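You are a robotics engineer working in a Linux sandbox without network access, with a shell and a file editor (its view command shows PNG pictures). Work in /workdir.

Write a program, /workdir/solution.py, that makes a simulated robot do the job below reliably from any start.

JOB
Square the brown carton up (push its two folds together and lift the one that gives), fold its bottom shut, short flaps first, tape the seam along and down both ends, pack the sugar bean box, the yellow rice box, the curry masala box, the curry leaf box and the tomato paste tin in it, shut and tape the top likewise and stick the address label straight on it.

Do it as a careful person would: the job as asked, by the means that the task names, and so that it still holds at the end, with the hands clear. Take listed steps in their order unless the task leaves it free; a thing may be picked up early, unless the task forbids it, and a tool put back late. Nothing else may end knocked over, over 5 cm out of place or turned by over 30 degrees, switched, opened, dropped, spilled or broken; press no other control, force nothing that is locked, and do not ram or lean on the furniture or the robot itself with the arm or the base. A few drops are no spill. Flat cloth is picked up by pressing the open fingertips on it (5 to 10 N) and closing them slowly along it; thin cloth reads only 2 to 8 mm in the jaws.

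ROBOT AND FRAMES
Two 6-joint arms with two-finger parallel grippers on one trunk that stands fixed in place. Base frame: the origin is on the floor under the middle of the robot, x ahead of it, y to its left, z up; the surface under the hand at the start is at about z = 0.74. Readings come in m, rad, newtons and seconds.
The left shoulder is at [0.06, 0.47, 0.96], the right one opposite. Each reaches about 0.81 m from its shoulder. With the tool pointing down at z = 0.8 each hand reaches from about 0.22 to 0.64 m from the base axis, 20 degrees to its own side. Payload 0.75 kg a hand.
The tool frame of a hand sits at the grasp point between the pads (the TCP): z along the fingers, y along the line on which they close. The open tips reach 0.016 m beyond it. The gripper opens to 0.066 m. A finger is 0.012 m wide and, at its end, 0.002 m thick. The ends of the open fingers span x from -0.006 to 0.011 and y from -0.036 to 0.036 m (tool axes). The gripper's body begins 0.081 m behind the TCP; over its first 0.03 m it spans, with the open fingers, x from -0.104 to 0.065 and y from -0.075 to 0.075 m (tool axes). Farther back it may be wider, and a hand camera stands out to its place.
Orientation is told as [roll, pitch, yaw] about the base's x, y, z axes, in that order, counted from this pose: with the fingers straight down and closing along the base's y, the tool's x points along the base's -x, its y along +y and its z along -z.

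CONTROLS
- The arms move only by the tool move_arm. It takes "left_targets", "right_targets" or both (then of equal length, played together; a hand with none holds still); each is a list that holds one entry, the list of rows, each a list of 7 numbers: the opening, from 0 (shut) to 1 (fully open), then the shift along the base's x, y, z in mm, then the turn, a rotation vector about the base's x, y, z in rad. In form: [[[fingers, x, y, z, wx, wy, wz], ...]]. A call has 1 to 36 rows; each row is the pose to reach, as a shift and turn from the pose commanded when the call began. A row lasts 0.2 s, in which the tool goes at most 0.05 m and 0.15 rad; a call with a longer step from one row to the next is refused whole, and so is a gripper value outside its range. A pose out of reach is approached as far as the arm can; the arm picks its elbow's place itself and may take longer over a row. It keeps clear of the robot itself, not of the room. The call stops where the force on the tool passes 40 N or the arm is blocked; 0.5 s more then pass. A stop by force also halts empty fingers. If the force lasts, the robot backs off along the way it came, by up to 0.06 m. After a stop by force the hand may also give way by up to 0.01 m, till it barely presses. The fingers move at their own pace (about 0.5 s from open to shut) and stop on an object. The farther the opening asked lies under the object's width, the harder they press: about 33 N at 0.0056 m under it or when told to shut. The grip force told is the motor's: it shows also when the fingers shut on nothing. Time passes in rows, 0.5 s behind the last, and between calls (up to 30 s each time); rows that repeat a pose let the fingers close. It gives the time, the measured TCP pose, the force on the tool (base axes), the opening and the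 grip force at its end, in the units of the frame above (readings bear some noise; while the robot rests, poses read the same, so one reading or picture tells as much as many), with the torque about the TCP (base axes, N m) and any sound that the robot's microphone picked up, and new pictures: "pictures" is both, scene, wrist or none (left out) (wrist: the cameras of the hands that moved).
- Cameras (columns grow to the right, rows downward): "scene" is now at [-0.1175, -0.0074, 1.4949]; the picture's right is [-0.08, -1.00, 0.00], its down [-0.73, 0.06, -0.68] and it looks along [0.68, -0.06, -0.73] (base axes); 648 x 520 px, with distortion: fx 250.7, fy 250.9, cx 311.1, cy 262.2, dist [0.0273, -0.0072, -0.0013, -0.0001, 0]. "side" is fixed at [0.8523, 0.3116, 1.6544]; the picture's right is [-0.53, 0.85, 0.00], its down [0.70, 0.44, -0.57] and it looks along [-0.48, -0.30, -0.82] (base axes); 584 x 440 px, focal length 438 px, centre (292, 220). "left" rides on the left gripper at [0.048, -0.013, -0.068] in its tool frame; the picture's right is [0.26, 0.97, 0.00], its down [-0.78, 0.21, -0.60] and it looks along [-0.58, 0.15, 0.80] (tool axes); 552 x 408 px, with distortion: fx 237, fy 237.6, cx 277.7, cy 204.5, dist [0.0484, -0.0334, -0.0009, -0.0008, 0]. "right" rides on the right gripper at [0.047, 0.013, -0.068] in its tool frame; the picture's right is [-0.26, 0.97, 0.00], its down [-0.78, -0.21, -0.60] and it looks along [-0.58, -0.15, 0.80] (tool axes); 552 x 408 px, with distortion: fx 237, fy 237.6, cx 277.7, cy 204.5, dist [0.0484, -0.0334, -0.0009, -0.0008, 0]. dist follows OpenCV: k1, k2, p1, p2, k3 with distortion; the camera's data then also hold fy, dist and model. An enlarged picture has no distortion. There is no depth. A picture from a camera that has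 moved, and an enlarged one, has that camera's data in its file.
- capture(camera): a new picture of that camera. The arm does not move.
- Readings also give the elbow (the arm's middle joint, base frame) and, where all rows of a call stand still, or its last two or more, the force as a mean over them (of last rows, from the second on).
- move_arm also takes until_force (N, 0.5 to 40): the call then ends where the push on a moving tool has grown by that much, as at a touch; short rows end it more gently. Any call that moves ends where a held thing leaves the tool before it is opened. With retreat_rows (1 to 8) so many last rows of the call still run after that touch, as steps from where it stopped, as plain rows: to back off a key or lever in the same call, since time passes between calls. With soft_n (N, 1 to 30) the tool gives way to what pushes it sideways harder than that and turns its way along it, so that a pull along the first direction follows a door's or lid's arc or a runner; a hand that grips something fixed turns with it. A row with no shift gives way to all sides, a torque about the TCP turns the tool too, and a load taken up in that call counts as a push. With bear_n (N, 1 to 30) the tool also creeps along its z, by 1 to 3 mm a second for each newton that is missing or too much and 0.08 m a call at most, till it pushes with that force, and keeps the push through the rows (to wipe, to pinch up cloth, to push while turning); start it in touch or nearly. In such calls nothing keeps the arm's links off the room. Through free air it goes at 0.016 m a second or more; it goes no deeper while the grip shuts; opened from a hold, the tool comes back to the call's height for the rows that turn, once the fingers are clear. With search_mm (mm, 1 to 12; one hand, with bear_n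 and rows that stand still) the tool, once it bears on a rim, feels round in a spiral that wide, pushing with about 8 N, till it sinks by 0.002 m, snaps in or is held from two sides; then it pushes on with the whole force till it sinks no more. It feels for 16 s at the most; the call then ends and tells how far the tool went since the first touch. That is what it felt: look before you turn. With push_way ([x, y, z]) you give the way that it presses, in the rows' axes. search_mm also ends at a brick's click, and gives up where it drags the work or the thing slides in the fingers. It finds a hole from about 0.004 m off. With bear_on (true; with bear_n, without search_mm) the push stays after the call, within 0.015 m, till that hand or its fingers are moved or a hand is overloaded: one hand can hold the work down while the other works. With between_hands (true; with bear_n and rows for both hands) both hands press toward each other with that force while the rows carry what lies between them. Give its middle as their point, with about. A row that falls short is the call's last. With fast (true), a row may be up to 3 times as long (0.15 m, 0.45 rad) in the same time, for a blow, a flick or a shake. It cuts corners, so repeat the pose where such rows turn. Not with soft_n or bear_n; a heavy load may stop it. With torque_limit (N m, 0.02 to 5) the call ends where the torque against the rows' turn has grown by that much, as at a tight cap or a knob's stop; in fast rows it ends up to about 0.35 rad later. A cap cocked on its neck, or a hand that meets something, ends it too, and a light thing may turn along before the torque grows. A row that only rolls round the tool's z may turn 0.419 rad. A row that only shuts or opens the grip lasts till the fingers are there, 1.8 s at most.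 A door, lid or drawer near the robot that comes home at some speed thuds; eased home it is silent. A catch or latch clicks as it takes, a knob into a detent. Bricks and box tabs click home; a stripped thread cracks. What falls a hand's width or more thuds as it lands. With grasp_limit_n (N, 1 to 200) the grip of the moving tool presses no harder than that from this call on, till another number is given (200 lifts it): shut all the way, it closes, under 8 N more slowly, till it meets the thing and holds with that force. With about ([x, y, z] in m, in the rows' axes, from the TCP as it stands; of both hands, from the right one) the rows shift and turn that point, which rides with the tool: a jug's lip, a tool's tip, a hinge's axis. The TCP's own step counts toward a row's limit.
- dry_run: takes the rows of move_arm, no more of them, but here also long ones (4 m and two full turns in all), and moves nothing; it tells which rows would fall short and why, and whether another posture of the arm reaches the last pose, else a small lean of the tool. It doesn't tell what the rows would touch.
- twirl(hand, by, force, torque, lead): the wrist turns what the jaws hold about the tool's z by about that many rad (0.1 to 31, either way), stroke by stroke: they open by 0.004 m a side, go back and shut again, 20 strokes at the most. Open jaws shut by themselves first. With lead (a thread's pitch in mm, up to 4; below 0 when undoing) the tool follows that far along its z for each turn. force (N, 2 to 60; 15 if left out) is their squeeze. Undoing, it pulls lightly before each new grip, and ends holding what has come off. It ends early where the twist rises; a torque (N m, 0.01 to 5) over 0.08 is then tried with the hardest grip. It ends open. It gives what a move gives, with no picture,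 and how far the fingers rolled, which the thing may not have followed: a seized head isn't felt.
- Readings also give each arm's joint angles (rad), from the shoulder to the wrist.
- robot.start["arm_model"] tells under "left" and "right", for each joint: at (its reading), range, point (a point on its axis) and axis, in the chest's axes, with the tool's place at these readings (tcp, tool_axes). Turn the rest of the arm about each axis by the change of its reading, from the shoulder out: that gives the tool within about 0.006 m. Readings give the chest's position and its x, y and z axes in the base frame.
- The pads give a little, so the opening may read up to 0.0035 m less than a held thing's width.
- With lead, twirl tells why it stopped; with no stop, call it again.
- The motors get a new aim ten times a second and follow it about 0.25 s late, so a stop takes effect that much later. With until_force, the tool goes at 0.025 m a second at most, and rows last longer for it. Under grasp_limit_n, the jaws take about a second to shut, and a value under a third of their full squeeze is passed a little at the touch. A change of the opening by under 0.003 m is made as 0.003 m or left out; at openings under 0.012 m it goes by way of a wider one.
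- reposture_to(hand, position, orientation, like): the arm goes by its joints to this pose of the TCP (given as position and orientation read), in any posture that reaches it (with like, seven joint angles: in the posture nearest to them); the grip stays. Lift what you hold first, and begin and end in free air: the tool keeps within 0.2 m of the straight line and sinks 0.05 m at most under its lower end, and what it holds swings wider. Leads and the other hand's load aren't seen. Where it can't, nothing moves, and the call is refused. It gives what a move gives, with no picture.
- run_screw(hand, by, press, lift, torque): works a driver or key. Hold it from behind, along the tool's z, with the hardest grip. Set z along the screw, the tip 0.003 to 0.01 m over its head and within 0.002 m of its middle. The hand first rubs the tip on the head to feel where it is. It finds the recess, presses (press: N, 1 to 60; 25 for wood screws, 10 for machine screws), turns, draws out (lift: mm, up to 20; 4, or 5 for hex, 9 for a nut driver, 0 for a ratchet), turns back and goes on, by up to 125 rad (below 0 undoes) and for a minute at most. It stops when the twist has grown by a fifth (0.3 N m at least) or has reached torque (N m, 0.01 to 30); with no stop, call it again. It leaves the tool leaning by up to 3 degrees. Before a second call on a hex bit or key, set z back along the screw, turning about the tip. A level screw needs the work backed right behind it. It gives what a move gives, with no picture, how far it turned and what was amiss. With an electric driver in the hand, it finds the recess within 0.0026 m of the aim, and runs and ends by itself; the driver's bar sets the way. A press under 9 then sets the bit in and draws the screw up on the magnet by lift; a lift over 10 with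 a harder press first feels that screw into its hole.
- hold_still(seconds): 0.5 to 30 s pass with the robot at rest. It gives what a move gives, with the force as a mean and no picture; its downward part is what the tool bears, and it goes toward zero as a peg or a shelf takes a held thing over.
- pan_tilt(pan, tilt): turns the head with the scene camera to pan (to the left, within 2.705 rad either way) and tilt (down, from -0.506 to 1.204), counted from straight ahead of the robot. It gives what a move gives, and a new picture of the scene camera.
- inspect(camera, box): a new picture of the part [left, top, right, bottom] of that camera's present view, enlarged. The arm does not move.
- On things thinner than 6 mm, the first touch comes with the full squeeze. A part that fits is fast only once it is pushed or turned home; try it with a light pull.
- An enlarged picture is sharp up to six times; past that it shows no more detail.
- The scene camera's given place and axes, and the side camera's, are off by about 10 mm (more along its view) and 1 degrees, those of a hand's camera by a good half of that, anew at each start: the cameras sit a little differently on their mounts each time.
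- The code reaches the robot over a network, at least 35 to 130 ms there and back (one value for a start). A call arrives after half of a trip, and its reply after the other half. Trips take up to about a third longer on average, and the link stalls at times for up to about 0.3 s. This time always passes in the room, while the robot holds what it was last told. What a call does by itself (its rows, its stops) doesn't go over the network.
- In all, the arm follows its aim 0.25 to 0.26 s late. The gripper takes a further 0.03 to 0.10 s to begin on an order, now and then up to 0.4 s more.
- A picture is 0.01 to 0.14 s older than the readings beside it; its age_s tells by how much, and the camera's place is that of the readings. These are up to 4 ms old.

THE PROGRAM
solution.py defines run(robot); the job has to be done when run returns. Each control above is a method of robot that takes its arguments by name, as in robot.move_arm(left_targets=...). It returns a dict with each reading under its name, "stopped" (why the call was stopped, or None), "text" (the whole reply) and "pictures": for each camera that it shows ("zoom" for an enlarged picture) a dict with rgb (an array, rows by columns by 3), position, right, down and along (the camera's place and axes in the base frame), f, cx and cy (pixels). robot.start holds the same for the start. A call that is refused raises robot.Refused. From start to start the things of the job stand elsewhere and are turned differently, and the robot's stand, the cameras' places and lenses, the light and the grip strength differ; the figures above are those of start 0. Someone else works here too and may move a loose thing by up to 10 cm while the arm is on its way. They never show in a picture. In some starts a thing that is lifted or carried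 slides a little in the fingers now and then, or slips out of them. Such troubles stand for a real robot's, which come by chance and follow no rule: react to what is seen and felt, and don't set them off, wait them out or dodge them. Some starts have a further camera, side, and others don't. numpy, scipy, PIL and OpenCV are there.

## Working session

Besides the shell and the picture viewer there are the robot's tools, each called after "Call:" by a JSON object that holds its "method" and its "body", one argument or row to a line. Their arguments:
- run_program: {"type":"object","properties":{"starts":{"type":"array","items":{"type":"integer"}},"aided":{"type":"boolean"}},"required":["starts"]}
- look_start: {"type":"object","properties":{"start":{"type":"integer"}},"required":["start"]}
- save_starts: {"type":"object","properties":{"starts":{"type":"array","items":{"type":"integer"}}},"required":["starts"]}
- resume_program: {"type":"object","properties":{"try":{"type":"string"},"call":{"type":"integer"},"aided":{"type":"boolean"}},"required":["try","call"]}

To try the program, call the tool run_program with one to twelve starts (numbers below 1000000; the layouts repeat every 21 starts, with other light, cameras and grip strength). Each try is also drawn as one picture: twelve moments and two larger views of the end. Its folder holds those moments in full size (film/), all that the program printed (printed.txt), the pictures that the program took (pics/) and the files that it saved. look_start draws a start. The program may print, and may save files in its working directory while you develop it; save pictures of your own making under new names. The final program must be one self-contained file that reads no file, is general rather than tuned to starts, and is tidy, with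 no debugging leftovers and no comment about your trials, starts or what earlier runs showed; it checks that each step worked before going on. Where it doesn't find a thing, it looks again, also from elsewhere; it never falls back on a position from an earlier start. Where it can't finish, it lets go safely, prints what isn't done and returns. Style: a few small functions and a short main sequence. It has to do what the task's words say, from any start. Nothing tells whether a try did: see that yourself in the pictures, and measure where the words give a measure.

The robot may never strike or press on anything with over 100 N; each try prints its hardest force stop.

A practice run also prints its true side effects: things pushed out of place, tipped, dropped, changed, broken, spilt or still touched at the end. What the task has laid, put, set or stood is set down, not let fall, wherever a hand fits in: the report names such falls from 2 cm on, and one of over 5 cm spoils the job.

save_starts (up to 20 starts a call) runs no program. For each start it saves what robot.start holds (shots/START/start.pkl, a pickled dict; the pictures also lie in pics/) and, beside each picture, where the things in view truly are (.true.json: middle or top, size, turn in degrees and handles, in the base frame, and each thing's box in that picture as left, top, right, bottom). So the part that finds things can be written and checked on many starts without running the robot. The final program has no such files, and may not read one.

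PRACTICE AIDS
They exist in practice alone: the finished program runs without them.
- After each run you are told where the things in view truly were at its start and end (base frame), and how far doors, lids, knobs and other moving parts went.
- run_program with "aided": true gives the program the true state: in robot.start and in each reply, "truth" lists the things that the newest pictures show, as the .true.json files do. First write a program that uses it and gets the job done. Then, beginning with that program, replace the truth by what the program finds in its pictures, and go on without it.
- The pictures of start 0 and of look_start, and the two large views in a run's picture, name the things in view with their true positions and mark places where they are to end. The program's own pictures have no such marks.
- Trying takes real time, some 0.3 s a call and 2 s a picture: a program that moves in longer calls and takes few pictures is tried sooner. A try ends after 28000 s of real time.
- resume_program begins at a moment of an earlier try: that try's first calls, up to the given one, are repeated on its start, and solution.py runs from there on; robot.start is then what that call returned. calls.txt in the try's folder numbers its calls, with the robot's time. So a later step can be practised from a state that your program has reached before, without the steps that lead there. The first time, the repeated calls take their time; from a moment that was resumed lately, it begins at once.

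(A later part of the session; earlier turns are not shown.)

```bash
cd /workdir && ls && wc -l src/*.py && cat b.sh final.sh sum.sh && cat tmp/room1.py
```

```text
__pycache__
b.sh
crop.py
dev
final.sh
l.sh
mont.py
names.py
pics
runs
shots
solution.py
src
start0
sum.sh
tmp
walls.py
x.sh
   467 src/a_core.py
   371 src/b_vision.py
   205 src/c_eyes.py
   368 src/d_erect.py
   307 src/e_tape.py
    92 src/f_turn.py
   240 src/g_pack.py
   134 src/h_label.py
    38 src/i_main.py
   106 src/z_dbg.py
  2328 total
#!/bin/bash
# b.sh [ck|None] [until] [snap]   dev build
cd /workdir; ck=${1:-None}; [[ $ck != None && $ck != {* ]] && ck="'$ck'"
(cat src/[a-z]_*.py; printf "SNAP=${3:-1}\ndef run(robot): go(robot,$ck,${2:-99})\n") > solution.py && python3 -m py_compile solution.py
#!/bin/bash
cd /workdir; cat src/[a-y]_*.py | grep -v '#D$' > solution.py && python3 -m py_compile solution.py && python3 -m pyflakes solution.py 2>/dev/null; wc -l solution.py
#!/bin/bash
# sum.sh run : short summary of the logs
for d in $(ls -d /workdir/runs/$1_* | sort -V); do n=${d##*start}; echo "== $n (layout $((n%21)))"; grep -E "TROUBLE|FAILED|STOP|DONE|Traceback|Error|label at|REFUSED|thud${2:+|$2}" $d/log.txt $d/printed.txt -h | sed 's/(the readings are from after.*//; s/; the commanded pose is.*one//' | cut -c1-150 | head -${3:-12}; done
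exec(open('/workdir/tmp/s.py').read())
import time,types
from multiprocessing import Pool
def bench_of(n):
    T=truth(n); rig=types.SimpleNamespace(arms=(fake_arm(-1),fake_arm(1))); rig.left,rig.right=rig.arms
    b=Bench(rig,None,types.SimpleNamespace()); g=[t for k,t in T.items() if 'gun' in k]
    if g:
        yaw=np.radians(g[0]['yaw']); b.gun.pose=np.r_[vec(*g[0]['centre'][:2])-about_z(yaw)[:2,:2]@vec(.089,.0185),yaw]
    else: b.gun.pose=vec(.4,-.4,.4)
    l=T['address label']; f=T.get('label feeder'); 
    d=vec(*f['centre'][:2])-vec(*l['centre'][:2]) if f else vec(1,0); b.label=np.r_[l['centre'][:2],np.arctan2(d[1],d[0])]
    for t in GOODS:
        if t.name in T: b.goods[t]=np.r_[T[t.name]['centre'][:2],np.radians(T[t.name]['yaw'])]
    return rig,b,T
def job(n):
    rig,b,T=bench_of(n); out=[]; t0=time.time()
    goal,goods=plan_squaring(rig,b,T['flat']); t1=time.time()
    parts=opened(np.r_[PACKING_POSE,-.65,-.65])
    for t in GOODS:
        if t not in b.goods: out.append('?'); continue
        if t in goods: out.append('aside'); del b.goods[t]; continue
    for t in GOODS:
        if t in b.goods:
            out.append(f'{t.name.split()[-2]}{b.goods[t][:2].round(2)}:{1000*plan_grasp(rig,t,b.goods[t],b.solids(parts,t))[0]:.0f}'); del b.goods[t]
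    return n,T['flat'],goal-T['flat'],out,round(t1-t0,1),round(time.time()-t1,1)
if __name__=='__main__':
    for r in Pool(2).map(job,range(20)): print(*r)
```

```bash
cd /workdir && cat src/d_erect.py
```

```text
# ---------------------------------------------------------------- squaring up

WORKING_YAW = np.radians(160)
WORKING_POSE = vec(*SPOT[:2], WORKING_YAW)


def nail(arm, at, u, lean=16):
    """The pose that sets the edge of the shut fingertips against a fold of the lying carton."""
    n = np.cross(Z, u)
    return by_tip(at, facing(rot(n, arm.side * lean) @ -Z, n, arm.side * u), 0.011)


def nail_of(p, R):
    return p + R @ vec(0.011, 0, TIP)


def at_fold(arm, pose, out, up, lean=16, ahead=-0.02):
    """The nail pose so far beyond one fold of the flat carton, and above the table."""
    return nail(arm, on_table([vec(arm.side * (0.205 + out), ahead, up)], pose)[0], heading(pose[2]), lean)


def on_sheet(arm, pose, up=0.013):
    """The pose that presses on the flat carton; only upright fingers touch it with their rubber."""
    return at_fold(arm, pose, -0.05, up, 3, -0.036)


def beside_fold(arm, pose):
    return at_fold(arm, pose, 0.01, 0.001)


def plan_squaring(rig, bench, pose):
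    """Where to slide the flat carton so that both hands have room at its folds, and which goods are then in the way."""
    hands = [at_fold(arm, vec(0, 0, 0), *place) for arm, *place in (
        (rig.right, 0.012, 0), (rig.left, 0.012, 0), (rig.left, -0.017, 0.012, 25), (rig.left, -0.045, 0.027, 33))]
    hands = np.concatenate([p - TABLE * Z + hand_points(0) @ R.T for p, R in hands])
    hands, sheet = hands[hands[:, 2] < 0.09], lattice((-0.205, 0.205), (-0.137, 0.137), (0.005, 0.005), step=0.025)
    limit = max(on_table([sheet], pose)[0][:, 0].max(), 0.53)
    fixed = np.array([*on_table(FEEDER, bench.label), *on_table(GUN, bench.gun.pose)])
    in_working_place = {thing for thing, at in bench.goods.items() if clearance(filling(thing, at), WORKING_PLACE) < 0}

    def judge(goal):
        way = [on_table([sheet], pose + t * (goal - pose))[0] for t in (0.3, 0.6, 1) if (goal != pose).any()]
        points = np.concatenate(on_table([hands], goal) + way)
        goods = {thing for thing, at in bench.goods.items() if clearance(points, solid(thing.size, at)[None]) < 0.004}
        ahead, touches = 0.205 * np.cos(goal[2]), [(beside_fold, goal)] + [(on_sheet, pose), (on_sheet, goal)] * bool(way)
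        margin = min(arm.margin(joints_for(arm.side, *touch(arm, at))) for arm in rig.arms for touch, at in touches)
        cost = (sum(1 + thing.round for thing in goods - in_working_place) + 4 * moved(pose, goal, 0.2) + 0.2 * bool(way)
                - 300 * min(clearance(points, fixed), 0.01) + 100 * max(points[:, 0].max() - limit, 0) * bool(way)
                + 100 * max(0.35 - goal[0] - ahead, 0) + 50 * max(0.31 - goal[0] + ahead, 0) + 20 * (margin < 0.15))
        return cost, goal, goods | in_working_place

    shifts = itertools.product(np.arange(-2, 5) * 0.02, np.arange(-2, 7) * 0.02, np.radians(range(-15, 16, 5)))
    return min((judge(pose + shift) for shift in shifts), key=lambda plan: plan[0])[1:]


def touch_down(job, pose, touch):
    """Set both hands down on or beside the flat carton; slanting towards the shoulder keeps the joints' friction low."""
    rig = job.rig
    ends = {arm: touch(arm, pose) for arm in rig.arms}
    ways = {arm: [(p + rise * Z + 0.008 * arm.outward(p), R) for rise in (0.07, 0.011)] for arm, (p, R) in ends.items()}
    for arm in rig.arms:
        rig.reach(arm, ways[arm] + [ends[arm]], 0, height=0.95)
    if not still_flat(job.eyes, pose):
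        raise Failed('the carton has been moved')
    rig.move({arm: way[1:] for arm, way in ways.items()}, speed=0.06)
    rig.move({arm: [end] for arm, end in ends.items()}, speed=0.02)
    rig.show('down')  #D
    if any(arm.lag(-Z) > 0.0065 for arm in rig.arms):
        raise Failed('the fingers did not get down to the carton')


def slide_flat(job, pose, goal):
    """Press lightly on the flat carton and slide it along the table."""
    rig = job.rig
    touch_down(job, pose, on_sheet)
    rig.move({arm: [on_sheet(arm, at, 0.008 + arm.lag(-Z)) for at in (pose, goal)] for arm in rig.arms}, speed=0.04)
    rig.show('slid')  #D
    rig.move({arm: [(arm.p + 0.05 * Z,)] for arm in rig.arms}, speed=0.06)
    rig.park()


def make_room(job):
    """Move the goods that are in the way, and bring the flat carton to where it can be squared."""
    rig, bench = job.rig, job.bench
    bench.look()
    pose = locate_flat(job.eyes)[0]
    goal, goods = plan_squaring(rig, bench, pose)
    log('room', pose, goal - pose, [thing.name for thing in goods])  #D
    needed = [solid((0.41, 0.27, 0.1), pose), solid((0.52, 0.28, 0.1), goal), *WORKING_PLACE]
    for thing in filter(goods.__contains__, GOODS):
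        rig.retry(lambda: bench.set_aside(thing, flat(pose), needed), tries=4)
    if moved(pose, goal, 0.2) > 0.005:
        slide_flat(job, pose, goal)
    job.carton = locate_flat(job.eyes, goal)[0]
    log('slid', job.carton - goal); rig.ang()  #D
    if moved(job.carton, goal, 0.2) > 0.025:
        raise Failed('the flat carton did not get to its place')


def push_folds(rig, u, push, height):
    """Press the folds together, each just where its two layers meet: the left hand stands and the right one pushes.

    The hands move one way only, since their joints' friction spoils small steps to and fro."""
    left, right = rig.arms
    stop, level = left.p - 0.002 * u, right.p[2] + height
    rig.move({right: [(right.p + (height + 0.011) * Z + 0.002 * u,), (right.p + (height + 0.004) * Z,)]}, speed=0.03)
    for _ in range(16):
        log(round(left.lag(u), 4), round(right.lag(-u), 4), np.round([(left.p - stop) @ u, left.p[2] - stop[2], right.p[2] - level], 4), left.force, right.force)  #D
        missing, above = push - right.lag(-u), max(right.p[2] - level, 0) * (right.lag(-u) < 0.004)
        if missing < 0.001:
            return
        step = 0.0005 if above > 0.0015 else min(missing + 0.001, 0.006)
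        rig.move({left: [(left.aim_p + max((stop - left.p) @ u, 0) * u,)], right: [(right.aim_p - step * u - above * Z,)]}, speed=0.03)
        if left.p[2] > stop[2] + 0.004 or right.p[2] > level + 0.006:
            break
    ease_off(rig, u)
    raise Failed('the fingers slid over the folds')


def ease_off(rig, u):
    rig.move({arm: [(arm.p + 0.006 * arm.side * u + 0.002 * Z,)] for arm in rig.arms}, speed=0.05)


def raise_fold(rig, u):
    """Lift the right fold and bend the walls past square, so that they spring back to it."""
    left, right = rig.arms
    stop, fold = nail_of(left.aim_p, left.aim_R), nail_of(right.p, right.R)
    back, push, span = left.lag(u), right.lag(-u), norm(left.p - right.p)

    def slope(degrees):
        return u * np.cos(np.radians(degrees)) + Z * np.sin(np.radians(degrees))

    def pushing(d):
        slide = np.interp(d, (25, 85), (0, 0.05)) * u
        ease = np.interp(d, (15, 40), (0, 1)) * ((0.003 - back) * u + 0.001 * Z) + np.interp(d, (25, 85), (0, 0.032)) * slope(d)
        press = np.interp(d, (15, 40, 70, 85, 135), (push, 0.005, 0.006, 0.009, 0.008))
        corner = WIDTH * (slope(d) - slope(2)) - press * slope(np.interp(d, (0, 60, 85, 135), (0, 30, 75, 120)))
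        return {left: nail(left, stop + slide + ease, u, np.interp(d, (15, 85), (16, 33))), right: nail(right, fold + slide + corner, u)}

    def bend(arms, angles, speed=0.06):
        rig.move({arm: [pushing(d)[arm] for d in angles] for arm in arms}, speed=speed, spin=0.4)

    bend(rig.arms, (6, 10, 15, 22, 28), speed=0.02)
    rig.show(f'28: {span - norm(left.p - right.p):.4f}'); rig.snap(); rig.ang()  #D
    if not 0.004 < span - norm(left.p - right.p) < 0.02:
        bend(rig.arms, (20, 12, 4))
        ease_off(rig, u)
        raise Failed('the carton did not open')
    bend(rig.arms, np.linspace(35, 87, 8))
    rig.show('87'); rig.snap(); rig.ang()  #D
    rig.shift(left, 0.08 * Z - 0.09 * u)
    rig.park(left)
    bend([right], np.linspace(94, 135, 6))
    rig.show('135', right); rig.snap(); rig.ang()  #D
    rig.call('hold_still', seconds=12)
    bend([right], np.linspace(128, 100, 4))
    rig.shift(right, 0.06 * Z + 0.03 * u, speed=0.08)
    rig.park(right)


def square_up(job):
    pushes = iter(((0.018, 0.0083), (0.02, 0.0095), (0.02, 0.007), (0.021, 0.0083), (0.022, 0.0105)))

    def attempt():
        make_room(job)
        touch_down(job, job.carton, beside_fold)
        push_folds(job.rig, heading(job.carton[2]), *next(pushes))
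        raise_fold(job.rig, heading(job.carton[2]))

    job.rig.retry(attempt, tries=5)
    job.see(tube, near=job.carton - 0.04 * heading(job.carton[2]))


def let_go(rig, *arms):
    """Open the fingers and draw them up off what they held."""
    rig.move({arm: [(None, None, 0.5)] for arm in arms}, hold=2)
    rig.move({arm: [(arm.aim_p + 0.06 * Z, tool(-Z, arm.aim_R[:, 1]))] for arm in arms}, speed=0.08)
    rig.park(*arms)


def plan_standing(rig, pose):
    """Both hands' ways from the short bottom flaps of the lying carton till it stands, and its pose then."""
    centre, yaw = vec(*pose[:2], TABLE), pose[2]
    u, n = heading(yaw), heading(yaw + np.pi / 2)
    swing_room = max(STAND[-1, 0] + 0.19 + 0.12 * abs(u[0]) - centre[0], 0) * X

    def carried(arm, share, clear):
        Q = rot(Z, (-90 - np.degrees(yaw)) * share) @ rot(u, -90 * share)
        up = clear + 0.136 * np.sin(share * np.pi / 2) + 0.0885 * np.cos(share * np.pi / 2)
        held = arm.side * u * (LENGTH + CARD) / 2 - 0.114 * n + min(0.035, pitch / 700) * Z
        return centre + (stand - centre) * share + swing_room * (1 - share) * (clear > 0) + up * Z + Q @ held, Q @ R

    steps = [(0, 0)] + [(share, 0.055 - 0.04 * share) for share in np.linspace(0, 1, 7)] + [(1, 0)]
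    for x, pitch in itertools.product(np.arange(0.37, 0.26, -0.015), (33, 26, 20, 14)):
        stand, R = vec(x, -0.025, TABLE), facing(rot(u, -pitch) @ n, u)
        ways = {arm: [(carried(arm, 0, 0)[0] - 0.05 * R[:, 2], R)] + [carried(arm, *step) for step in steps] for arm in rig.arms}
        if all(arm.posture(way)[1] > 0.1 and all(clearance(p + HAND @ R.T, STAND[None]) > 0.006 for p, _ in way[:2])
               for arm, way in ways.items()):
            log('pitch', pitch, round(x, 3))  #D
            return ways, vec(*stand[:2], np.pi / 2)
    raise Failed('the lying carton is out of reach')


def carry_by_flaps(rig, ways):
    """Pinch a flap with each hand at the second pose of its way, follow the ways and let go; a stop is left to the next look."""
    for arm, way in ways.items():
        rig.reach(arm, way, 0.6)
    rig.pinch({arm: way[1:2] for arm, way in ways.items()}, CARD)
    with contextlib.suppress(Failed):
        rig.move({arm: way[2:] for arm, way in ways.items()}, speed=0.1, spin=0.5)
    rig.show('carried'); rig.snap(); rig.ang()  #D
    let_go(rig, *ways)


def stand_up(job):
    """Pinch the short bottom flaps of the lying carton and stand it on its top flaps."""
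    job.see(tube)
    ways, standing = plan_standing(job.rig, job.carton)
    carry_by_flaps(job.rig, ways)
    job.see(upturned, (0, 0), near=standing)


def turn_endwise(job):
    """Lift the upturned carton by its short flaps, clear of the table's edge, and turn it to the working place."""
    def way(arm, lean, side):
        def holding(share, clear):
            box = Box(job.carton[:3] + share * (WORKING_POSE - job.carton[:3]), RIMS[upturned])
            return box.at(-arm.side * (LENGTH + CARD) / 2, 0, 0.064 + clear), facing(lean * box.w - Z, box.m, side * box.w)

        p, R = holding(0, 0)
        return [(p - 0.05 * R[:, 2], R), (p, R)] + [holding(share, 0.014) for share in np.linspace(0, 1, 8)] + [holding(1, 0)]

    def best_way(arm):
        return max((way(arm, arm.side * lean, side) for lean in (0.3, 0.15, 0.45, 0, 0.6) for side in (arm.side, -arm.side)),
                   key=lambda poses: min(arm.posture(poses)[1], 0.2))

    job.see(upturned, (0, 0))
    carry_by_flaps(job.rig, {arm: best_way(arm) for arm in job.rig.arms})
    job.see(upturned, (0, 0), near=WORKING_POSE)
    if moved(job.carton[:3], WORKING_POSE, 0.12) > 0.025:
        raise Failed('the carton did not get to the working place')


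# ---------------------------------------------------------------- folding

RIMS = {upturned: 0.186, closing: 0.1025}


class Flap:
    """A flap of the standing carton: a point of its hinge, the outward way, and the tool's axes for each of its angles."""

    def __init__(self, hinge, out, axes, rest=0):
        self.hinge, self.out, self.axes, self.rest = hinge, out, axes, rest

    def pose(self, degrees, off=0.005):
        c, s, r = *heading(np.radians(degrees))[:2], np.interp(degrees, (55, 100), (0.07, 0.045))
        return by_tip(self.hinge + r * (c * Z - s * self.out) + off * (c * self.out + s * Z), self.axes(degrees), 0)

    def arc(self, first, last, count):
        return [self.pose(degrees) for degrees in np.linspace(first, last, count)]


def fold(rig, flaps, angle):
    """Fold flaps in, each with the shut fingers of one hand, and hold them."""
    ways = {arm: [flap.pose(flap.rest, 0.03)] + flap.arc(flap.rest, angle, 12) for arm, flap in flaps.items()}
    for arm, way in ways.items():
        rig.reach(arm, way, 0, height=flaps[arm].hinge[2] + 0.13)
    rig.move(ways, speed=0.08)
    rig.snap(); rig.ang('held'); rig.show('', *flaps)  #D
    if any(norm(arm.aim_p - arm.p) > 0.028 for arm in flaps):
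        release(rig, flaps, angle)
        raise Failed('a flap did not give way')


def release(rig, flaps, angle):
    rig.move({arm: flap.arc(angle, 30, 6) + [(flap.pose(0)[0] + 0.04 * Z,)] for arm, flap in flaps.items()}, speed=0.1)


def crease(rig, flaps):
    """Fold long flaps right down, making up for the arms' give, and hold them long enough to keep the bend."""
    fold(rig, flaps, 94)
    rig.move({arm: [(arm.aim_p - np.clip(arm.lag(-Z) - 0.006, 0, 0.012) * Z,)] for arm in flaps}, speed=0.04)
    rig.snap(); rig.ang('crease'); rig.show('', *flaps)  #D
    rig.call('hold_still', seconds=8)
    release(rig, flaps, 94)


def far_flap(box, across=0.0):
    def axes(angle):
        lean = np.interp(angle, (0, 45, 90), (0.2, 0.33, 0.25)) * box.m - np.interp(angle, (0, 15, 45), (0.35, 0.3, 0)) * box.w
        return facing(-Z - lean, box.w, -box.m)

    return Flap(box.at(-LENGTH / 2, across, -0.004), -box.m, axes)


def long_flap(box, arm, along=0.0, rest=0):
    out = -arm.side * box.w
    return Flap(box.at(along) + WIDTH / 2 * out, out, lambda _: facing(-Z - 0.8 * out, box.m, out), rest)


def fold_short(job):
    """Bend both short bottom flaps far in, so that they spring back to level."""
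    rig = job.rig
    see_at_work(job, upturned, (0, 0), (70, 0))
    box = Box(job.carton, RIMS[upturned])
    near = Flap(box.at(LENGTH / 2, 0, -0.004), box.m,
                lambda angle: facing(-Z - np.interp(angle, (60, 130), (0.5, 0.1)) * box.m, box.w, box.m))
    flaps = {rig.left: near, rig.right: far_flap(box)}
    fold(rig, flaps, 162)
    rig.call('hold_still', seconds=8)
    release(rig, flaps, 162)
    rig.park()
    job.see(upturned, (95, 0), (45, 0))
    box = Box(job.carton, RIMS[upturned])
    view = job.eyes.scene(box.top, 0.2)
    log('level', [round(float(box.lightness(view, along)), 2) for along in (0.085, -0.085)])  #D
    if min(box.lightness(view, along) for along in (0.085, -0.085)) < 1.2:
        raise Failed('the short flaps sprang back')


def hold_shut(rig, box):
    """Press both long flaps down near the near end, with one open finger of the left hand on each."""
    p, R = by_tip(box.at(0.08), facing(-Z - 0.3 * box.m, box.w, box.m), 0)
    rig.reach(rig.left, [(p + 0.08 * Z, R), (p, R)], 1.0, height=p[2] + 0.09)
    rig.go(rig.left, p - 0.014 * Z, speed=0.05)
    rig.show('hold', rig.left)  #D
    if not 0.008 < rig.left.lag(-Z) < 0.024:
        raise Failed('the long flaps did not come to lie flat')


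def fold_long(job, shape):
    """Crease both long flaps down over the short ones, and hold them shut."""
    rig = job.rig
    see_at_work(job, shape, (95, 0), (95, 55), (90, 85))
    for _ in range(2):
        crease(rig, {arm: long_flap(Box(job.carton, RIMS[shape]), arm) for arm in rig.arms})
        rig.park()
        if job.see(shape, (95, 55), (95, 15), (90, 85))[1] > 35:
            break
    hold_shut(rig, Box(job.carton, RIMS[shape]))


def fold_top(job):
    """Shut the packed carton. The goods leave only the far flap room to be bent far in, so one hand always holds."""
    rig, (left, right) = job.rig, job.rig.arms
    splay = job.see(opened, (-35, -35))[::-1]
    box = Box(job.carton, RIMS[closing])
    far = far_flap(box, 0.015)
    near = Flap(box.at(LENGTH / 2, 0.028, -0.004), box.m,
                lambda angle: facing(-Z - np.interp(angle, (40, 90), (0.5, 0.27)) * box.m - 0.18 * box.w, box.m, -box.w))
    flaps = {arm: long_flap(box, arm, -0.02, rest) for arm, rest in zip(rig.arms, splay)}
    fold(rig, {left: near, right: far}, 95)
    rig.shift(left, -0.024 * Z, speed=0.04)
    rig.move({right: far.arc(105, 162, 6)}, speed=0.08)
    rig.snap(); rig.ang('far'); rig.show()  #D
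    rig.call('hold_still', seconds=8)
    rig.move({right: far.arc(162, 110, 4) + [(far.pose(110)[0] + 0.09 * Z - 0.035 * box.m,)]}, speed=0.1)
    fold(rig, {right: flaps[right]}, 93)
    rig.shift(right, -0.014 * Z, speed=0.04)
    rig.snap(); rig.ang('right'); rig.show()  #D
    rig.shift(left, 0.12 * Z, speed=0.1)
    crease(rig, {left: flaps[left]})
    hold_shut(rig, box)
    rig.snap(); rig.ang('shut')  #D
    rig.shift(right, 0.08 * Z - 0.06 * box.w, speed=0.1)
    rig.park(right)
```

```bash
cd /workdir && cat src/a_core.py && cat tmp/s.py
```

```text
"""Erect a carton, tape its bottom, pack it, tape its top and label it."""
import contextlib
import copy
import itertools
import re

import cv2
import numpy as np
from scipy.spatial.transform import Rotation

X, Y, Z = np.eye(3)
TABLE = 0.74
DOWN = np.diag([-1.0, 1.0, -1.0])
TIP, JAWS = 0.0165, 0.066
ROW_TIME = 0.2
SHOULDER, PARKED = np.array([[0.06, -0.47, 0.96], [0.33, -0.42, 1.05]])
NO_LOAD = (0.0, np.zeros(3))
JOINT_LIMITS = np.array([[-1.2, 2.0], [-1.81, 1.22], [0.04, 3.10], [-3.05, 3.05], [-1.83, 2.19], [-3.05, 3.05]])
JOINT_STIFFNESS = np.array([250.0, 270.0, 250.0, 80.0, 120.0, 60.0])


class Failed(Exception):
    """A step of the job could not be done."""


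# ---------------------------------------------------------------- geometry

def vec(*values):
    return np.array(values, float)


def norm(v):
    return float(np.linalg.norm(v))


def unit(v):
    return np.asarray(v, float) / np.linalg.norm(v)


def turn(rotation_vector):
    return Rotation.from_rotvec(rotation_vector).as_matrix()


def rot(axis, degrees):
    return turn(unit(axis) * np.radians(degrees))


def rotvec(R):
    return Rotation.from_matrix(R).as_rotvec()


def tool(along, closing):
    """Tool axes with the fingers pointing along one direction and closing along another."""
    z = unit(along)
    y = unit(closing - np.dot(closing, z) * z)
    return np.column_stack([np.cross(y, z), y, z])


def facing(along, closing, side=Z):
    """Of the two tool postures for these directions, the one with the hand's wide side (its -x) towards the given side."""
    return min((tool(along, s * closing) for s in (1, -1)), key=lambda R: R[:, 0] @ side)


def by_tip(tip, R, x=0.005):
    """The tool pose that puts the fingertips at a point; x picks a place across their 12 mm."""
    return tip - R @ vec(x, 0, TIP), R


def between(a, b, share):
    return a[0] + share * (b[0] - a[0]), turn(share * rotvec(b[1] @ a[1].T)) @ a[1]


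def apart(a, b, metres, radians):
    """The distance of two poses, counted in steps of the given size."""
    return max(norm(b[0] - a[0]) / metres, norm(rotvec(b[1] @ a[1].T)) / radians)


def heading(yaw):
    return vec(np.cos(yaw), np.sin(yaw), 0)


def about_y(a):
    c, s = np.cos(a), np.sin(a)
    return np.array([[c, 0, s], [0, 1, 0], [-s, 0, c]])


def about_z(a):
    c, s = np.cos(a), np.sin(a)
    return np.array([[c, -s, 0], [s, c, 0], [0, 0, 1]])


def wrap(a, period=2 * np.pi):
    return (a + period / 2) % period - period / 2


# ---------------------------------------------------------------- arms

def chain(side, q):
    """Tool position and axes, and the points and axes of the six joints (side: 1 right, -1 left)."""
    shoulder = SHOULDER * [1, side, 1]
    upper = about_z(side * q[0]) @ about_y(q[1])
    elbow = shoulder + upper @ vec(0.0595, 0, 0.3)
    fore = upper @ about_y(q[2])
    wrist = elbow + 0.3 * fore[:, 2]
    hand = fore @ about_z(side * q[3]) @ about_y(q[4])
    points = np.array([shoulder, shoulder, elbow, wrist, wrist, wrist])
    axes = np.array([side * Z, upper[:, 1], upper[:, 1], side * fore[:, 2], hand[:, 1], side * hand[:, 2]])
    return wrist + 0.1998 * hand[:, 2], hand @ about_z(side * q[5]), points, axes


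def joints_for(side, p, R, near=None):
    """Joint angles for a tool pose; of the two wrist postures, the one nearer to the given angles."""
    d = p - 0.1998 * R[:, 2] - SHOULDER * [1, side, 1]
    upper, offset = np.hypot(0.0595, 0.3), np.arctan2(0.0595, 0.3)
    waist = np.arctan2(d[1], d[0])
    bend = np.arccos(np.clip((d @ d - upper ** 2 - 0.09) / (0.6 * upper), -1, 1))
    lean = np.arctan2(np.hypot(d[0], d[1]), d[2]) - np.arctan2(0.3 * np.sin(bend), upper + 0.3 * np.cos(bend))
    M = (about_z(waist) @ about_y(lean + bend)).T @ R
    options = [vec(side * waist, lean - offset, bend + offset, side * np.arctan2(f * M[1, 2], f * M[0, 2]),
                   f * np.arccos(np.clip(M[2, 2], -1, 1)), side * np.arctan2(f * M[2, 1], -f * M[2, 0]))
               for f in (1, -1)]
    if near is None:
        return options[0]
    return min((near + wrap(q - near) for q in options), key=lambda q: norm(q - near))


class Arm:
    """One arm, with a model of how far its soft joints trail their command."""

    def __init__(self, name, side):
        self.name, self.side, self.shoulder = name, side, SHOULDER * [1, side, 1]
        self.grip = 1.0
        self.offset = np.zeros(6)
        self.way = np.zeros(6)
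        self.trim = np.zeros(6)
        self.load = NO_LOAD
        self.friction = vec(0.003, 0.018, 0.0075, 0.002, 0.003, 0.003)
        self.sag = vec(0, 0.0031, 0.0012, 0.012, 0.006, 0)
        self.doubt = [np.diag([(0.4 * f) ** 2, (0.3 * s) ** 2]) for f, s in zip(self.friction, self.sag)]

    def read(self, reply):
        n = self.name
        self.read_p = vec(*reply[n + '_position'])
        self.read_R = Rotation.from_euler('xyz', reply[n + '_orientation']).as_matrix() @ DOWN
        coarse = np.delete(vec(*reply[n + '_joint angles']), 2)
        fine = joints_for(self.side, self.read_p, self.read_R, coarse)
        self.q = (fine if np.abs(fine - coarse).max() < 0.008 else coarse) + self.offset
        self.p, self.R = chain(self.side, self.q)[:2]
        self.force = vec(*reply[n + '_contact_force'])
        self.width = reply[n + '_gripper_width']

    def rezero(self, offset):
        change, self.offset = offset - self.offset, offset
        self.q = self.q + change
        self.p, self.R = chain(self.side, self.q)[:2]
        self.aim_at(self.aim_q + change)

    def outward(self, at):
        """The level direction from the shoulder to a point."""
        return unit((at - self.shoulder) * [1, 1, 0])

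    def within(self, at, radius):
        """A point, drawn in level to so far from the shoulder if it lies farther."""
        return at - max((at - self.shoulder) @ self.outward(at) - radius, 0) * self.outward(at)

    def margin(self, q):
        """How far (rad) a posture is from joint limits and from a stretched elbow."""
        q = q - self.offset
        return min((q - JOINT_LIMITS[:, 0]).min(), (JOINT_LIMITS[:, 1] - q).min(), q[2] - 0.35)

    def follow(self, poses, q):
        """Joint angles along straight lines through the poses from posture q, and the margin of that way."""
        way, worst = [], self.margin(q)
        for pose in poses:
            start = chain(self.side, q)[:2]
            count = int(apart(start, pose, 0.03, 0.12)) + 1
            for t in np.arange(1, count + 1) / count:
                last, q = q, joints_for(self.side, *between(start, pose, t), q)
                worst = min(worst, self.margin(q), max(0.6 - np.abs(q - last).max(), 0.03))
            way.append(q)
        return way, worst

    def posture(self, poses, allowed=lambda q: True):
        """The wrist posture at the first pose from which all the poses are best reached, and its margin."""
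        q = joints_for(self.side, *poses[0])
        options = [q, wrap(q * [1, 1, 1, 1, -1, 1] + [0, 0, 0, np.pi, 0, np.pi])]
        margins = [self.follow(poses, q)[1] if allowed(q) else -1 for q in options]
        best = int(np.argmax([min(m, 0.3) - 0.01 * np.abs(q[[3, 5]]).sum() for m, q in zip(margins, options)]))
        return options[best], margins[best]

    def terms(self, q, way):
        """Per joint: friction term, own weight's torque, and the give under what the hand carries."""
        p, R, points, axes = chain(self.side, q)

        def torque(weight, at):
            return np.einsum('ij,ij->i', axes, np.cross(at - points, weight * Z))

        own = (torque(3.9, points[2]) * [1, 1, 0, 0, 0, 0]
               + torque(9.8, (points[2] + points[3]) / 2) * [1, 1, 1, 0, 0, 0] + torque(8.8, p - 0.12 * R[:, 2]))
        carried = torque(self.load[0], p + R @ self.load[1])
        drag = way * vec(1, 0.62 + 0.06 * abs(own[1] + carried[1]), 1, 1, 1, 1)
        return drag, own, carried / JOINT_STIFFNESS

    def lead(self, q, way):
        """How far the command has to lie beyond the joint angles wanted."""
        drag, own, give = self.terms(q, way)
        return self.friction * drag + self.sag * own + give

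    def command(self, q, way):
        return chain(self.side, q - self.offset + self.lead(q, way) + self.trim)[:2]

    def observed_lead(self):
        return joints_for(self.side, *self.sent, self.q) + self.offset - self.q

    def learn(self, moved):
        """Refine the joint model after a move through free air; after a stop, refine the guess of the command instead."""
        if self.adrift:
            self.sent = self.command(self.q, self.way)
            return
        miss = self.observed_lead() - self.lead(self.q, self.way)
        drag, own, _ = self.terms(self.q, self.way)
        for i in np.flatnonzero(moved & (np.abs(miss) < 0.025)):
            h = vec(drag[i], own[i])
            gain = self.doubt[i] @ h / (h @ self.doubt[i] @ h + 0.003 ** 2)
            self.friction[i] += gain[0] * miss[i]
            self.sag[i] += gain[1] * miss[i]
            self.doubt[i] = self.doubt[i] - np.outer(gain, h @ self.doubt[i])

    def aim_at(self, q):
        self.aim_q = q
        self.aim_p, self.aim_R = chain(self.side, q)[:2]

    def lag(self, way):
        """How far the arm is held back in a direction; it presses with about 1.2 N for each millimetre."""
        return (self.aim_p - self.p) @ way

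    def holds(self, thickness):
        return self.grip == 0 and abs(self.width - thickness) < min(0.6 * thickness, 0.008)

    def resume_from_reading(self):
        """After a stop the command is not told; take it from where the arm rests."""
        self.way, self.trim, self.adrift = np.zeros(6), np.zeros(6), True
        self.aim_at(self.q)
        self.sent = self.command(self.q, self.way)


def lay_rows(paths, speed, spin):
    """Cut each arm's waypoints (position, axes, grip; None keeps a value) into rows of joint angles and grip."""
    now = {a: (a.aim_p, a.aim_R, a.grip, a.aim_q) for a in paths}
    rows = {a: [] for a in paths}
    for k in range(max(map(len, paths.values()))):
        goal, count = {}, 1.0
        for a, path in paths.items():
            given = tuple(path[min(k, len(path) - 1)]) + (None, None)
            goal[a] = tuple(old if new is None else new for new, old in zip(given[:3], now[a]))
            count = max(count, apart(now[a], goal[a], speed * ROW_TIME, spin * ROW_TIME))
        count = int(np.ceil(count - 1e-6))
        for a in paths:
            q = now[a][3]
            for t in np.arange(1, count + 1) / count:
                q = joints_for(a.side, *between(now[a], goal[a], t), q)
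                rows[a].append((q, goal[a][2]))
            now[a] = (*goal[a], q)
    return rows


def next_call(rows):
    """The commands of one call, in steps that the robot accepts: (poses, their row, how many rows are done by then)."""
    now, steps = {a: a.sent for a in rows[0]}, []
    for k, row in enumerate(rows):
        goal = {a: a.command(q, way) for a, (q, _, way) in row.items()}
        count = int(max(apart(now[a], goal[a], 0.049, 0.148) for a in row)) + 1
        steps += [({a: between(now[a], goal[a], n / count) for a in row}, row, k + n // count) for n in range(1, count + 1)]
        now = goal
    return steps[:int(np.ceil(len(steps) / np.ceil(len(steps) / 36)))]


class Rig:
    """The robot: both arms and the cameras."""

    def __init__(self, robot):
        self.robot = robot
        self.left, self.right = Arm('left', -1), Arm('right', 1)
        self.arms = (self.left, self.right)
        self.sounds = ''
        self.note(robot.start)
        for arm in self.arms:
            arm.resume_from_reading()

    def note(self, reply):
        if 'left_position' in reply:
            for arm in self.arms:
                arm.read(reply)
        self.sounds += ' '.join(re.findall(r'heard: .*', reply['text']))
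        return reply

    def call(self, name, **arguments):
        return self.note(getattr(self.robot, name)(**arguments))

    def assume(self, arm, q):
        """Go to a posture through free air, by an absolute pose, so that the command is known exactly."""
        try:
            self.reposture(arm, q)
        except self.robot.Refused:
            raised = joints_for(arm.side, PARKED * [1, arm.side, 1], DOWN)[:3]
            for goal in (np.r_[raised, arm.aim_q[3:]], np.r_[raised, q[3:]], q):
                self.sweep(arm, goal)

    def reposture(self, arm, q):
        arm.way, arm.trim = np.zeros(6), np.zeros(6)
        p, R = arm.command(q, arm.way)
        self.call('reposture_to', hand=arm.name, position=p.tolist(), like=np.insert(q, 2, 0).tolist(),
                  orientation=Rotation.from_matrix(R @ DOWN).as_euler('xyz').tolist())
        arm.sent, arm.adrift = (p, R), False
        arm.aim_at(q)

    def park(self, *arms):
        for arm in arms or self.arms:
            if not self.parked(arm):
                self.assume(arm, joints_for(arm.side, PARKED * [1, arm.side, 1], DOWN))

    def parked(self, arm):
        return apart((arm.aim_p, arm.aim_R), (PARKED * [1, arm.side, 1], DOWN), 0.001, 0.01) < 1

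    def play(self, rows, **options):
        """Send each arm's rows of (joint angles, grip, friction way); go on after a row that falls a little short."""
        rows = [dict(zip(rows, row)) for row in zip(*rows.values())]
        while rows:
            steps = next_call(rows)
            targets = {a.name + '_targets': [[[float(row[a][1]), *(1000 * (poses[a][0] - a.sent[0])).tolist(),
                                               *rotvec(poses[a][1] @ a.sent[1].T).tolist()] for poses, row, _ in steps]]
                       for a in rows[0]}
            reply = self.call('move_arm', **targets, **options)
            short = re.findall(r'(left|right) hand out of reach.*?row (\d+).*?short by ([\d.]+) m', reply['text'])
            poses, row, done = steps[min((int(n) for _, n, _ in short), default=len(steps)) - 1]
            for a, (q, a.grip, a.way) in row.items():
                a.sent = a.command(a.q, a.way) if any(name == a.name for name, _, _ in short) else poses[a]
                a.aim_at(joints_for(a.side, *chain(a.side, q)[:2], a.q))
            if reply['stopped'] or any(float(metres) > 0.035 for _, _, metres in short):
                for a in self.arms if reply['stopped'] else row:
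                    a.adrift = True
                    if a in row or not self.parked(a):
                        a.resume_from_reading()
                raise Failed(reply['stopped'] or 'a pose was out of reach')
            rows = rows[max(done, 1) if short else done:]

    def move(self, paths, speed=0.2, spin=0.7, hold=0, free=False, **options):
        """Move the arms through their waypoints together; free says that they touch nothing at the end.

        Where the joints' friction turns round, its slack is taken up first, lest the standing arm count as blocked."""
        rows, travel, slack = {}, {}, {}
        for arm, laid in lay_rows(paths, speed, spin).items():
            q0, way, run = arm.aim_q, arm.way, np.zeros(6)
            rows[arm] = []
            for q, grip in laid + laid[-1:] * hold:
                step = q - q0
                run = np.where(step * run < 0, step, run + step)
                q0, way = q, np.clip(way + step / 0.0015, -1, 1)
                rows[arm].append((q, grip, way))
            travel[arm] = np.abs(run) > 0.03
            if free:
                arm.trim = np.zeros(6)
            way = rows[arm][0][2]
            if norm(arm.command(arm.aim_q, way)[0] - arm.sent[0]) > 0.022:
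                log(f'[{self.n}] slack', arm.name, round(norm(arm.command(arm.aim_q, way)[0] - arm.sent[0]), 3))  #D
                slack[arm] = [(arm.aim_q, arm.grip, (arm.way + way) / 2)]
        self.play(slack)
        self.play(rows, **options)
        if free:
            for arm in paths:
                arm.learn(travel[arm])

    def sweep(self, arm, q, arch=0.0):
        """Go straight by the joints, which may take the wrist through its stretched posture.

        The shoulder lifts the tool where it would dip, and midway to so much above its lower end."""
        change, level = q - arm.aim_q, min(arm.aim_p[2], chain(arm.side, q)[0][2])
        way = [arm.aim_q]
        for t in np.linspace(0, 1, int(np.abs(change * [2, 2, 2, 1, 1, 1]).max() / 0.1) + 2)[1:]:
            way.append(arm.aim_q + t * change)
            p = chain(arm.side, way[-1])[0]
            way[-1][1] -= max(level + arch * np.sin(np.pi * t) - p[2], 0) / max(norm((p - arm.shoulder)[:2]), 0.2)
        arm.trim = np.zeros(6)
        self.play({arm: [(after, arm.grip, np.sign(after - before)) for before, after in zip(way, way[1:])]})
        arm.learn(np.zeros(6, bool))
        if norm(arm.q - q) > 0.6:
            raise Failed(f'the {arm.name} arm did not reach its posture')

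    def go(self, arm, p=None, R=None, grip=None, **options):
        self.move({arm: [(p, R, grip)]}, **options)

    def shift(self, arm, d, **options):
        self.go(arm, arm.aim_p + d, **options)

    def glide(self, arm, p, R, like=None):
        """Through free air: straight where the wrist allows it, else by the joints."""
        (q,), margin = arm.follow([(p, R)], arm.aim_q)
        if margin > 0.05 and (like is None or norm(q - like) < 0.1):
            self.go(arm, p, R, speed=0.25, free=True)
        else:
            self.assume(arm, arm.posture([(p, R)])[0] if like is None else like)

    def reach(self, arm, poses, grip=None, height=1.08):
        """Travel above everything to the first of the poses, in a posture that suits them all."""
        p, R = poses[0]
        wrist = vec(p[0], p[1], max(height, p[2])) - 0.2 * R[:, 2]
        above = arm.within(wrist, np.sqrt(0.59 ** 2 - (wrist - arm.shoulder)[2] ** 2)) + 0.2 * R[:, 2]
        q, margin = arm.posture(poses)
        if margin < 0:
            raise Failed(f'the {arm.name} hand cannot reach {np.round(p, 2)}')
        if arm.aim_p[2] < height - 0.01:
            self.glide(arm, vec(*arm.aim_p[:2], height), arm.aim_R)
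        if grip is not None and grip != arm.grip:
            self.go(arm, grip=grip)
        high = joints_for(arm.side, above, R, q)
        self.glide(arm, above, R, high if arm.margin(high) > 0.05 else None)
        self.glide(arm, p, R, q)

    def settle(self, *arms, within=0.0015, tries=2):
        """In free air, take out what is left of the joints' lag."""
        for _ in range(tries):
            rows = {}
            for a in arms:
                if norm(a.aim_p - a.p) > within or norm(rotvec(a.aim_R @ a.R.T)) > 8 * within:
                    error = a.aim_q - a.q
                    way = np.where(np.abs(error) > 0.0015, np.sign(error), a.way)
                    seen = a.observed_lead() - a.lead(a.q, a.way)
                    a.trim = np.where(way * a.way > 0, seen, 0.3 * seen).clip(-0.03, 0.03)
                    rows[a] = [(a.aim_q, a.grip, way)] * 2
            if rows:
                self.play(rows)

    def pinch(self, ways, thickness):
        """Bring the open fingers along their ways, shut them, and check that they hold something so thick."""
        self.move(ways, speed=0.06, free=True)
        self.settle(*ways)
        if any(norm(arm.aim_p - arm.p) > 0.012 for arm in ways):
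            raise Failed('the fingers did not get to what they were to grip')
        self.move({arm: [(None, None, 0)] for arm in ways}, hold=4)
        self.show('pinch', *ways)  #D
        if not all(arm.holds(thickness) for arm in ways):
            raise Failed('the fingers missed what they were to grip')

    def withdraw(self, *arms):
        """Let go, draw the hands back and up, and park them."""
        arms = [arm for arm in arms or self.arms if not self.parked(arm)]
        for arm in arms:
            self.go(arm, grip=min(arm.width / JAWS + 0.3, 1), hold=2, grasp_limit_n=200)
            arm.load = NO_LOAD
        for arm in arms:
            for way in (-0.05 * arm.aim_R[:, 2], 0.05 * Z, 0.05 * Z, 0.05 * Z):
                if arm.aim_p[2] < 1.07 and arm.follow([(arm.aim_p + way, arm.aim_R)], arm.aim_q)[1] > 0.03:
                    with contextlib.suppress(Failed):
                        self.shift(arm, way, speed=0.08)
        for arm in arms:
            self.park(arm)

    def retry(self, step, *arms, tries=3):
        """Do a step; if it fails, withdraw the arms and begin it anew."""
        for left in reversed(range(tries)):
            try:
                return step()
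            except (Failed, self.robot.Refused) as trouble:
                self.trouble(trouble)  #D
                if not left:
                    raise Failed(trouble) from None
                self.withdraw(*arms)
# offline prelude for the src build
import json,sys,glob,pickle,os
src=''.join(open(f).read() for f in sorted(glob.glob('/workdir/src/[a-y]_*.py')))
exec('\n'.join(l for l in src.split('\n') if not l.endswith('#D')))
np.set_printoptions(precision=3,suppress=True,linewidth=200)
def loadv(f,cam=None):
    d=pickle.load(open(f,'rb')); v=View.__new__(View); v.__dict__.update(d['view']); v.rgb=np.float32(v.rgb)
    cam=cam or 'scene'; d['v']=v.balance(d['white'][cam]); return d
def picview(f):
    c=json.load(open(f[:-4]+'.json')); c=c.get('camera',c) if isinstance(c.get('camera'),dict) else c
    return View(dict(c,rgb=cv2.imread(f)[...,::-1]))
def bgr(v,g=1.2): return np.clip(v.rgb*g,0,255).astype(np.uint8)[...,::-1].copy()
def dots(im,v,parts,col=(255,0,255)):
    for p in v.project(outline(v,parts)[0]@np.concatenate(parts)): cv2.circle(im,tuple(int(a) for a in p),1,col,-1)
    return im
def tile(ims,cols,W=420,names=None):
    H=int(W*.8); out=[]
    for i,im in enumerate(ims):
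        k=min(W/im.shape[1],H/im.shape[0]); im=cv2.resize(im,None,fx=k,fy=k,interpolation=cv2.INTER_AREA); c=np.zeros((H,W,3),np.uint8); c[:im.shape[0],:im.shape[1]]=im[:H,:W]
        if names: cv2.putText(c,str(names[i]),(3,14),0,.45,(0,255,255),1)
        out.append(c)
    while len(out)%cols: out.append(out[0]*0)
    cv2.imwrite('/workdir/tmp/m.png',np.vstack([np.hstack(out[i:i+cols]) for i in range(0,len(out),cols)]))
def truth(n):
    T={t['name']:t for f in glob.glob(f'/workdir/shots/{n}/pics/*.true.json') for t in json.load(open(f))['things']}
    t=T['brown carton back wall']; a=unit(t['axis']); yaw=np.arctan2(a[0],-a[1]); yaw=wrap(yaw+np.pi/2,np.pi)-np.pi/2; u=heading(yaw)
    T['flat']=np.r_[vec(*t['centre'][:2])-.085*u[:2],yaw]
    return T
def fake_arm(side,q=None):
    a=Arm('right' if side>0 else 'left',side); a.q=joints_for(side,PARKED*[1,side,1],DOWN) if q is None else q; a.aim_at(a.q); a.p,a.R=a.aim_p,a.aim_R; return a
def fake_gun():
    g=Gun.__new__(Gun); g.arm=fake_arm(1); g.axes=tool(rot(Y,-44)@-Z,-Y).T; g.origin=g.axes@vec(-.04,0,.006); g.origin,g.axes=rot(Y,-5)@g.origin,rot(Y,-5)@g.axes; return g
```

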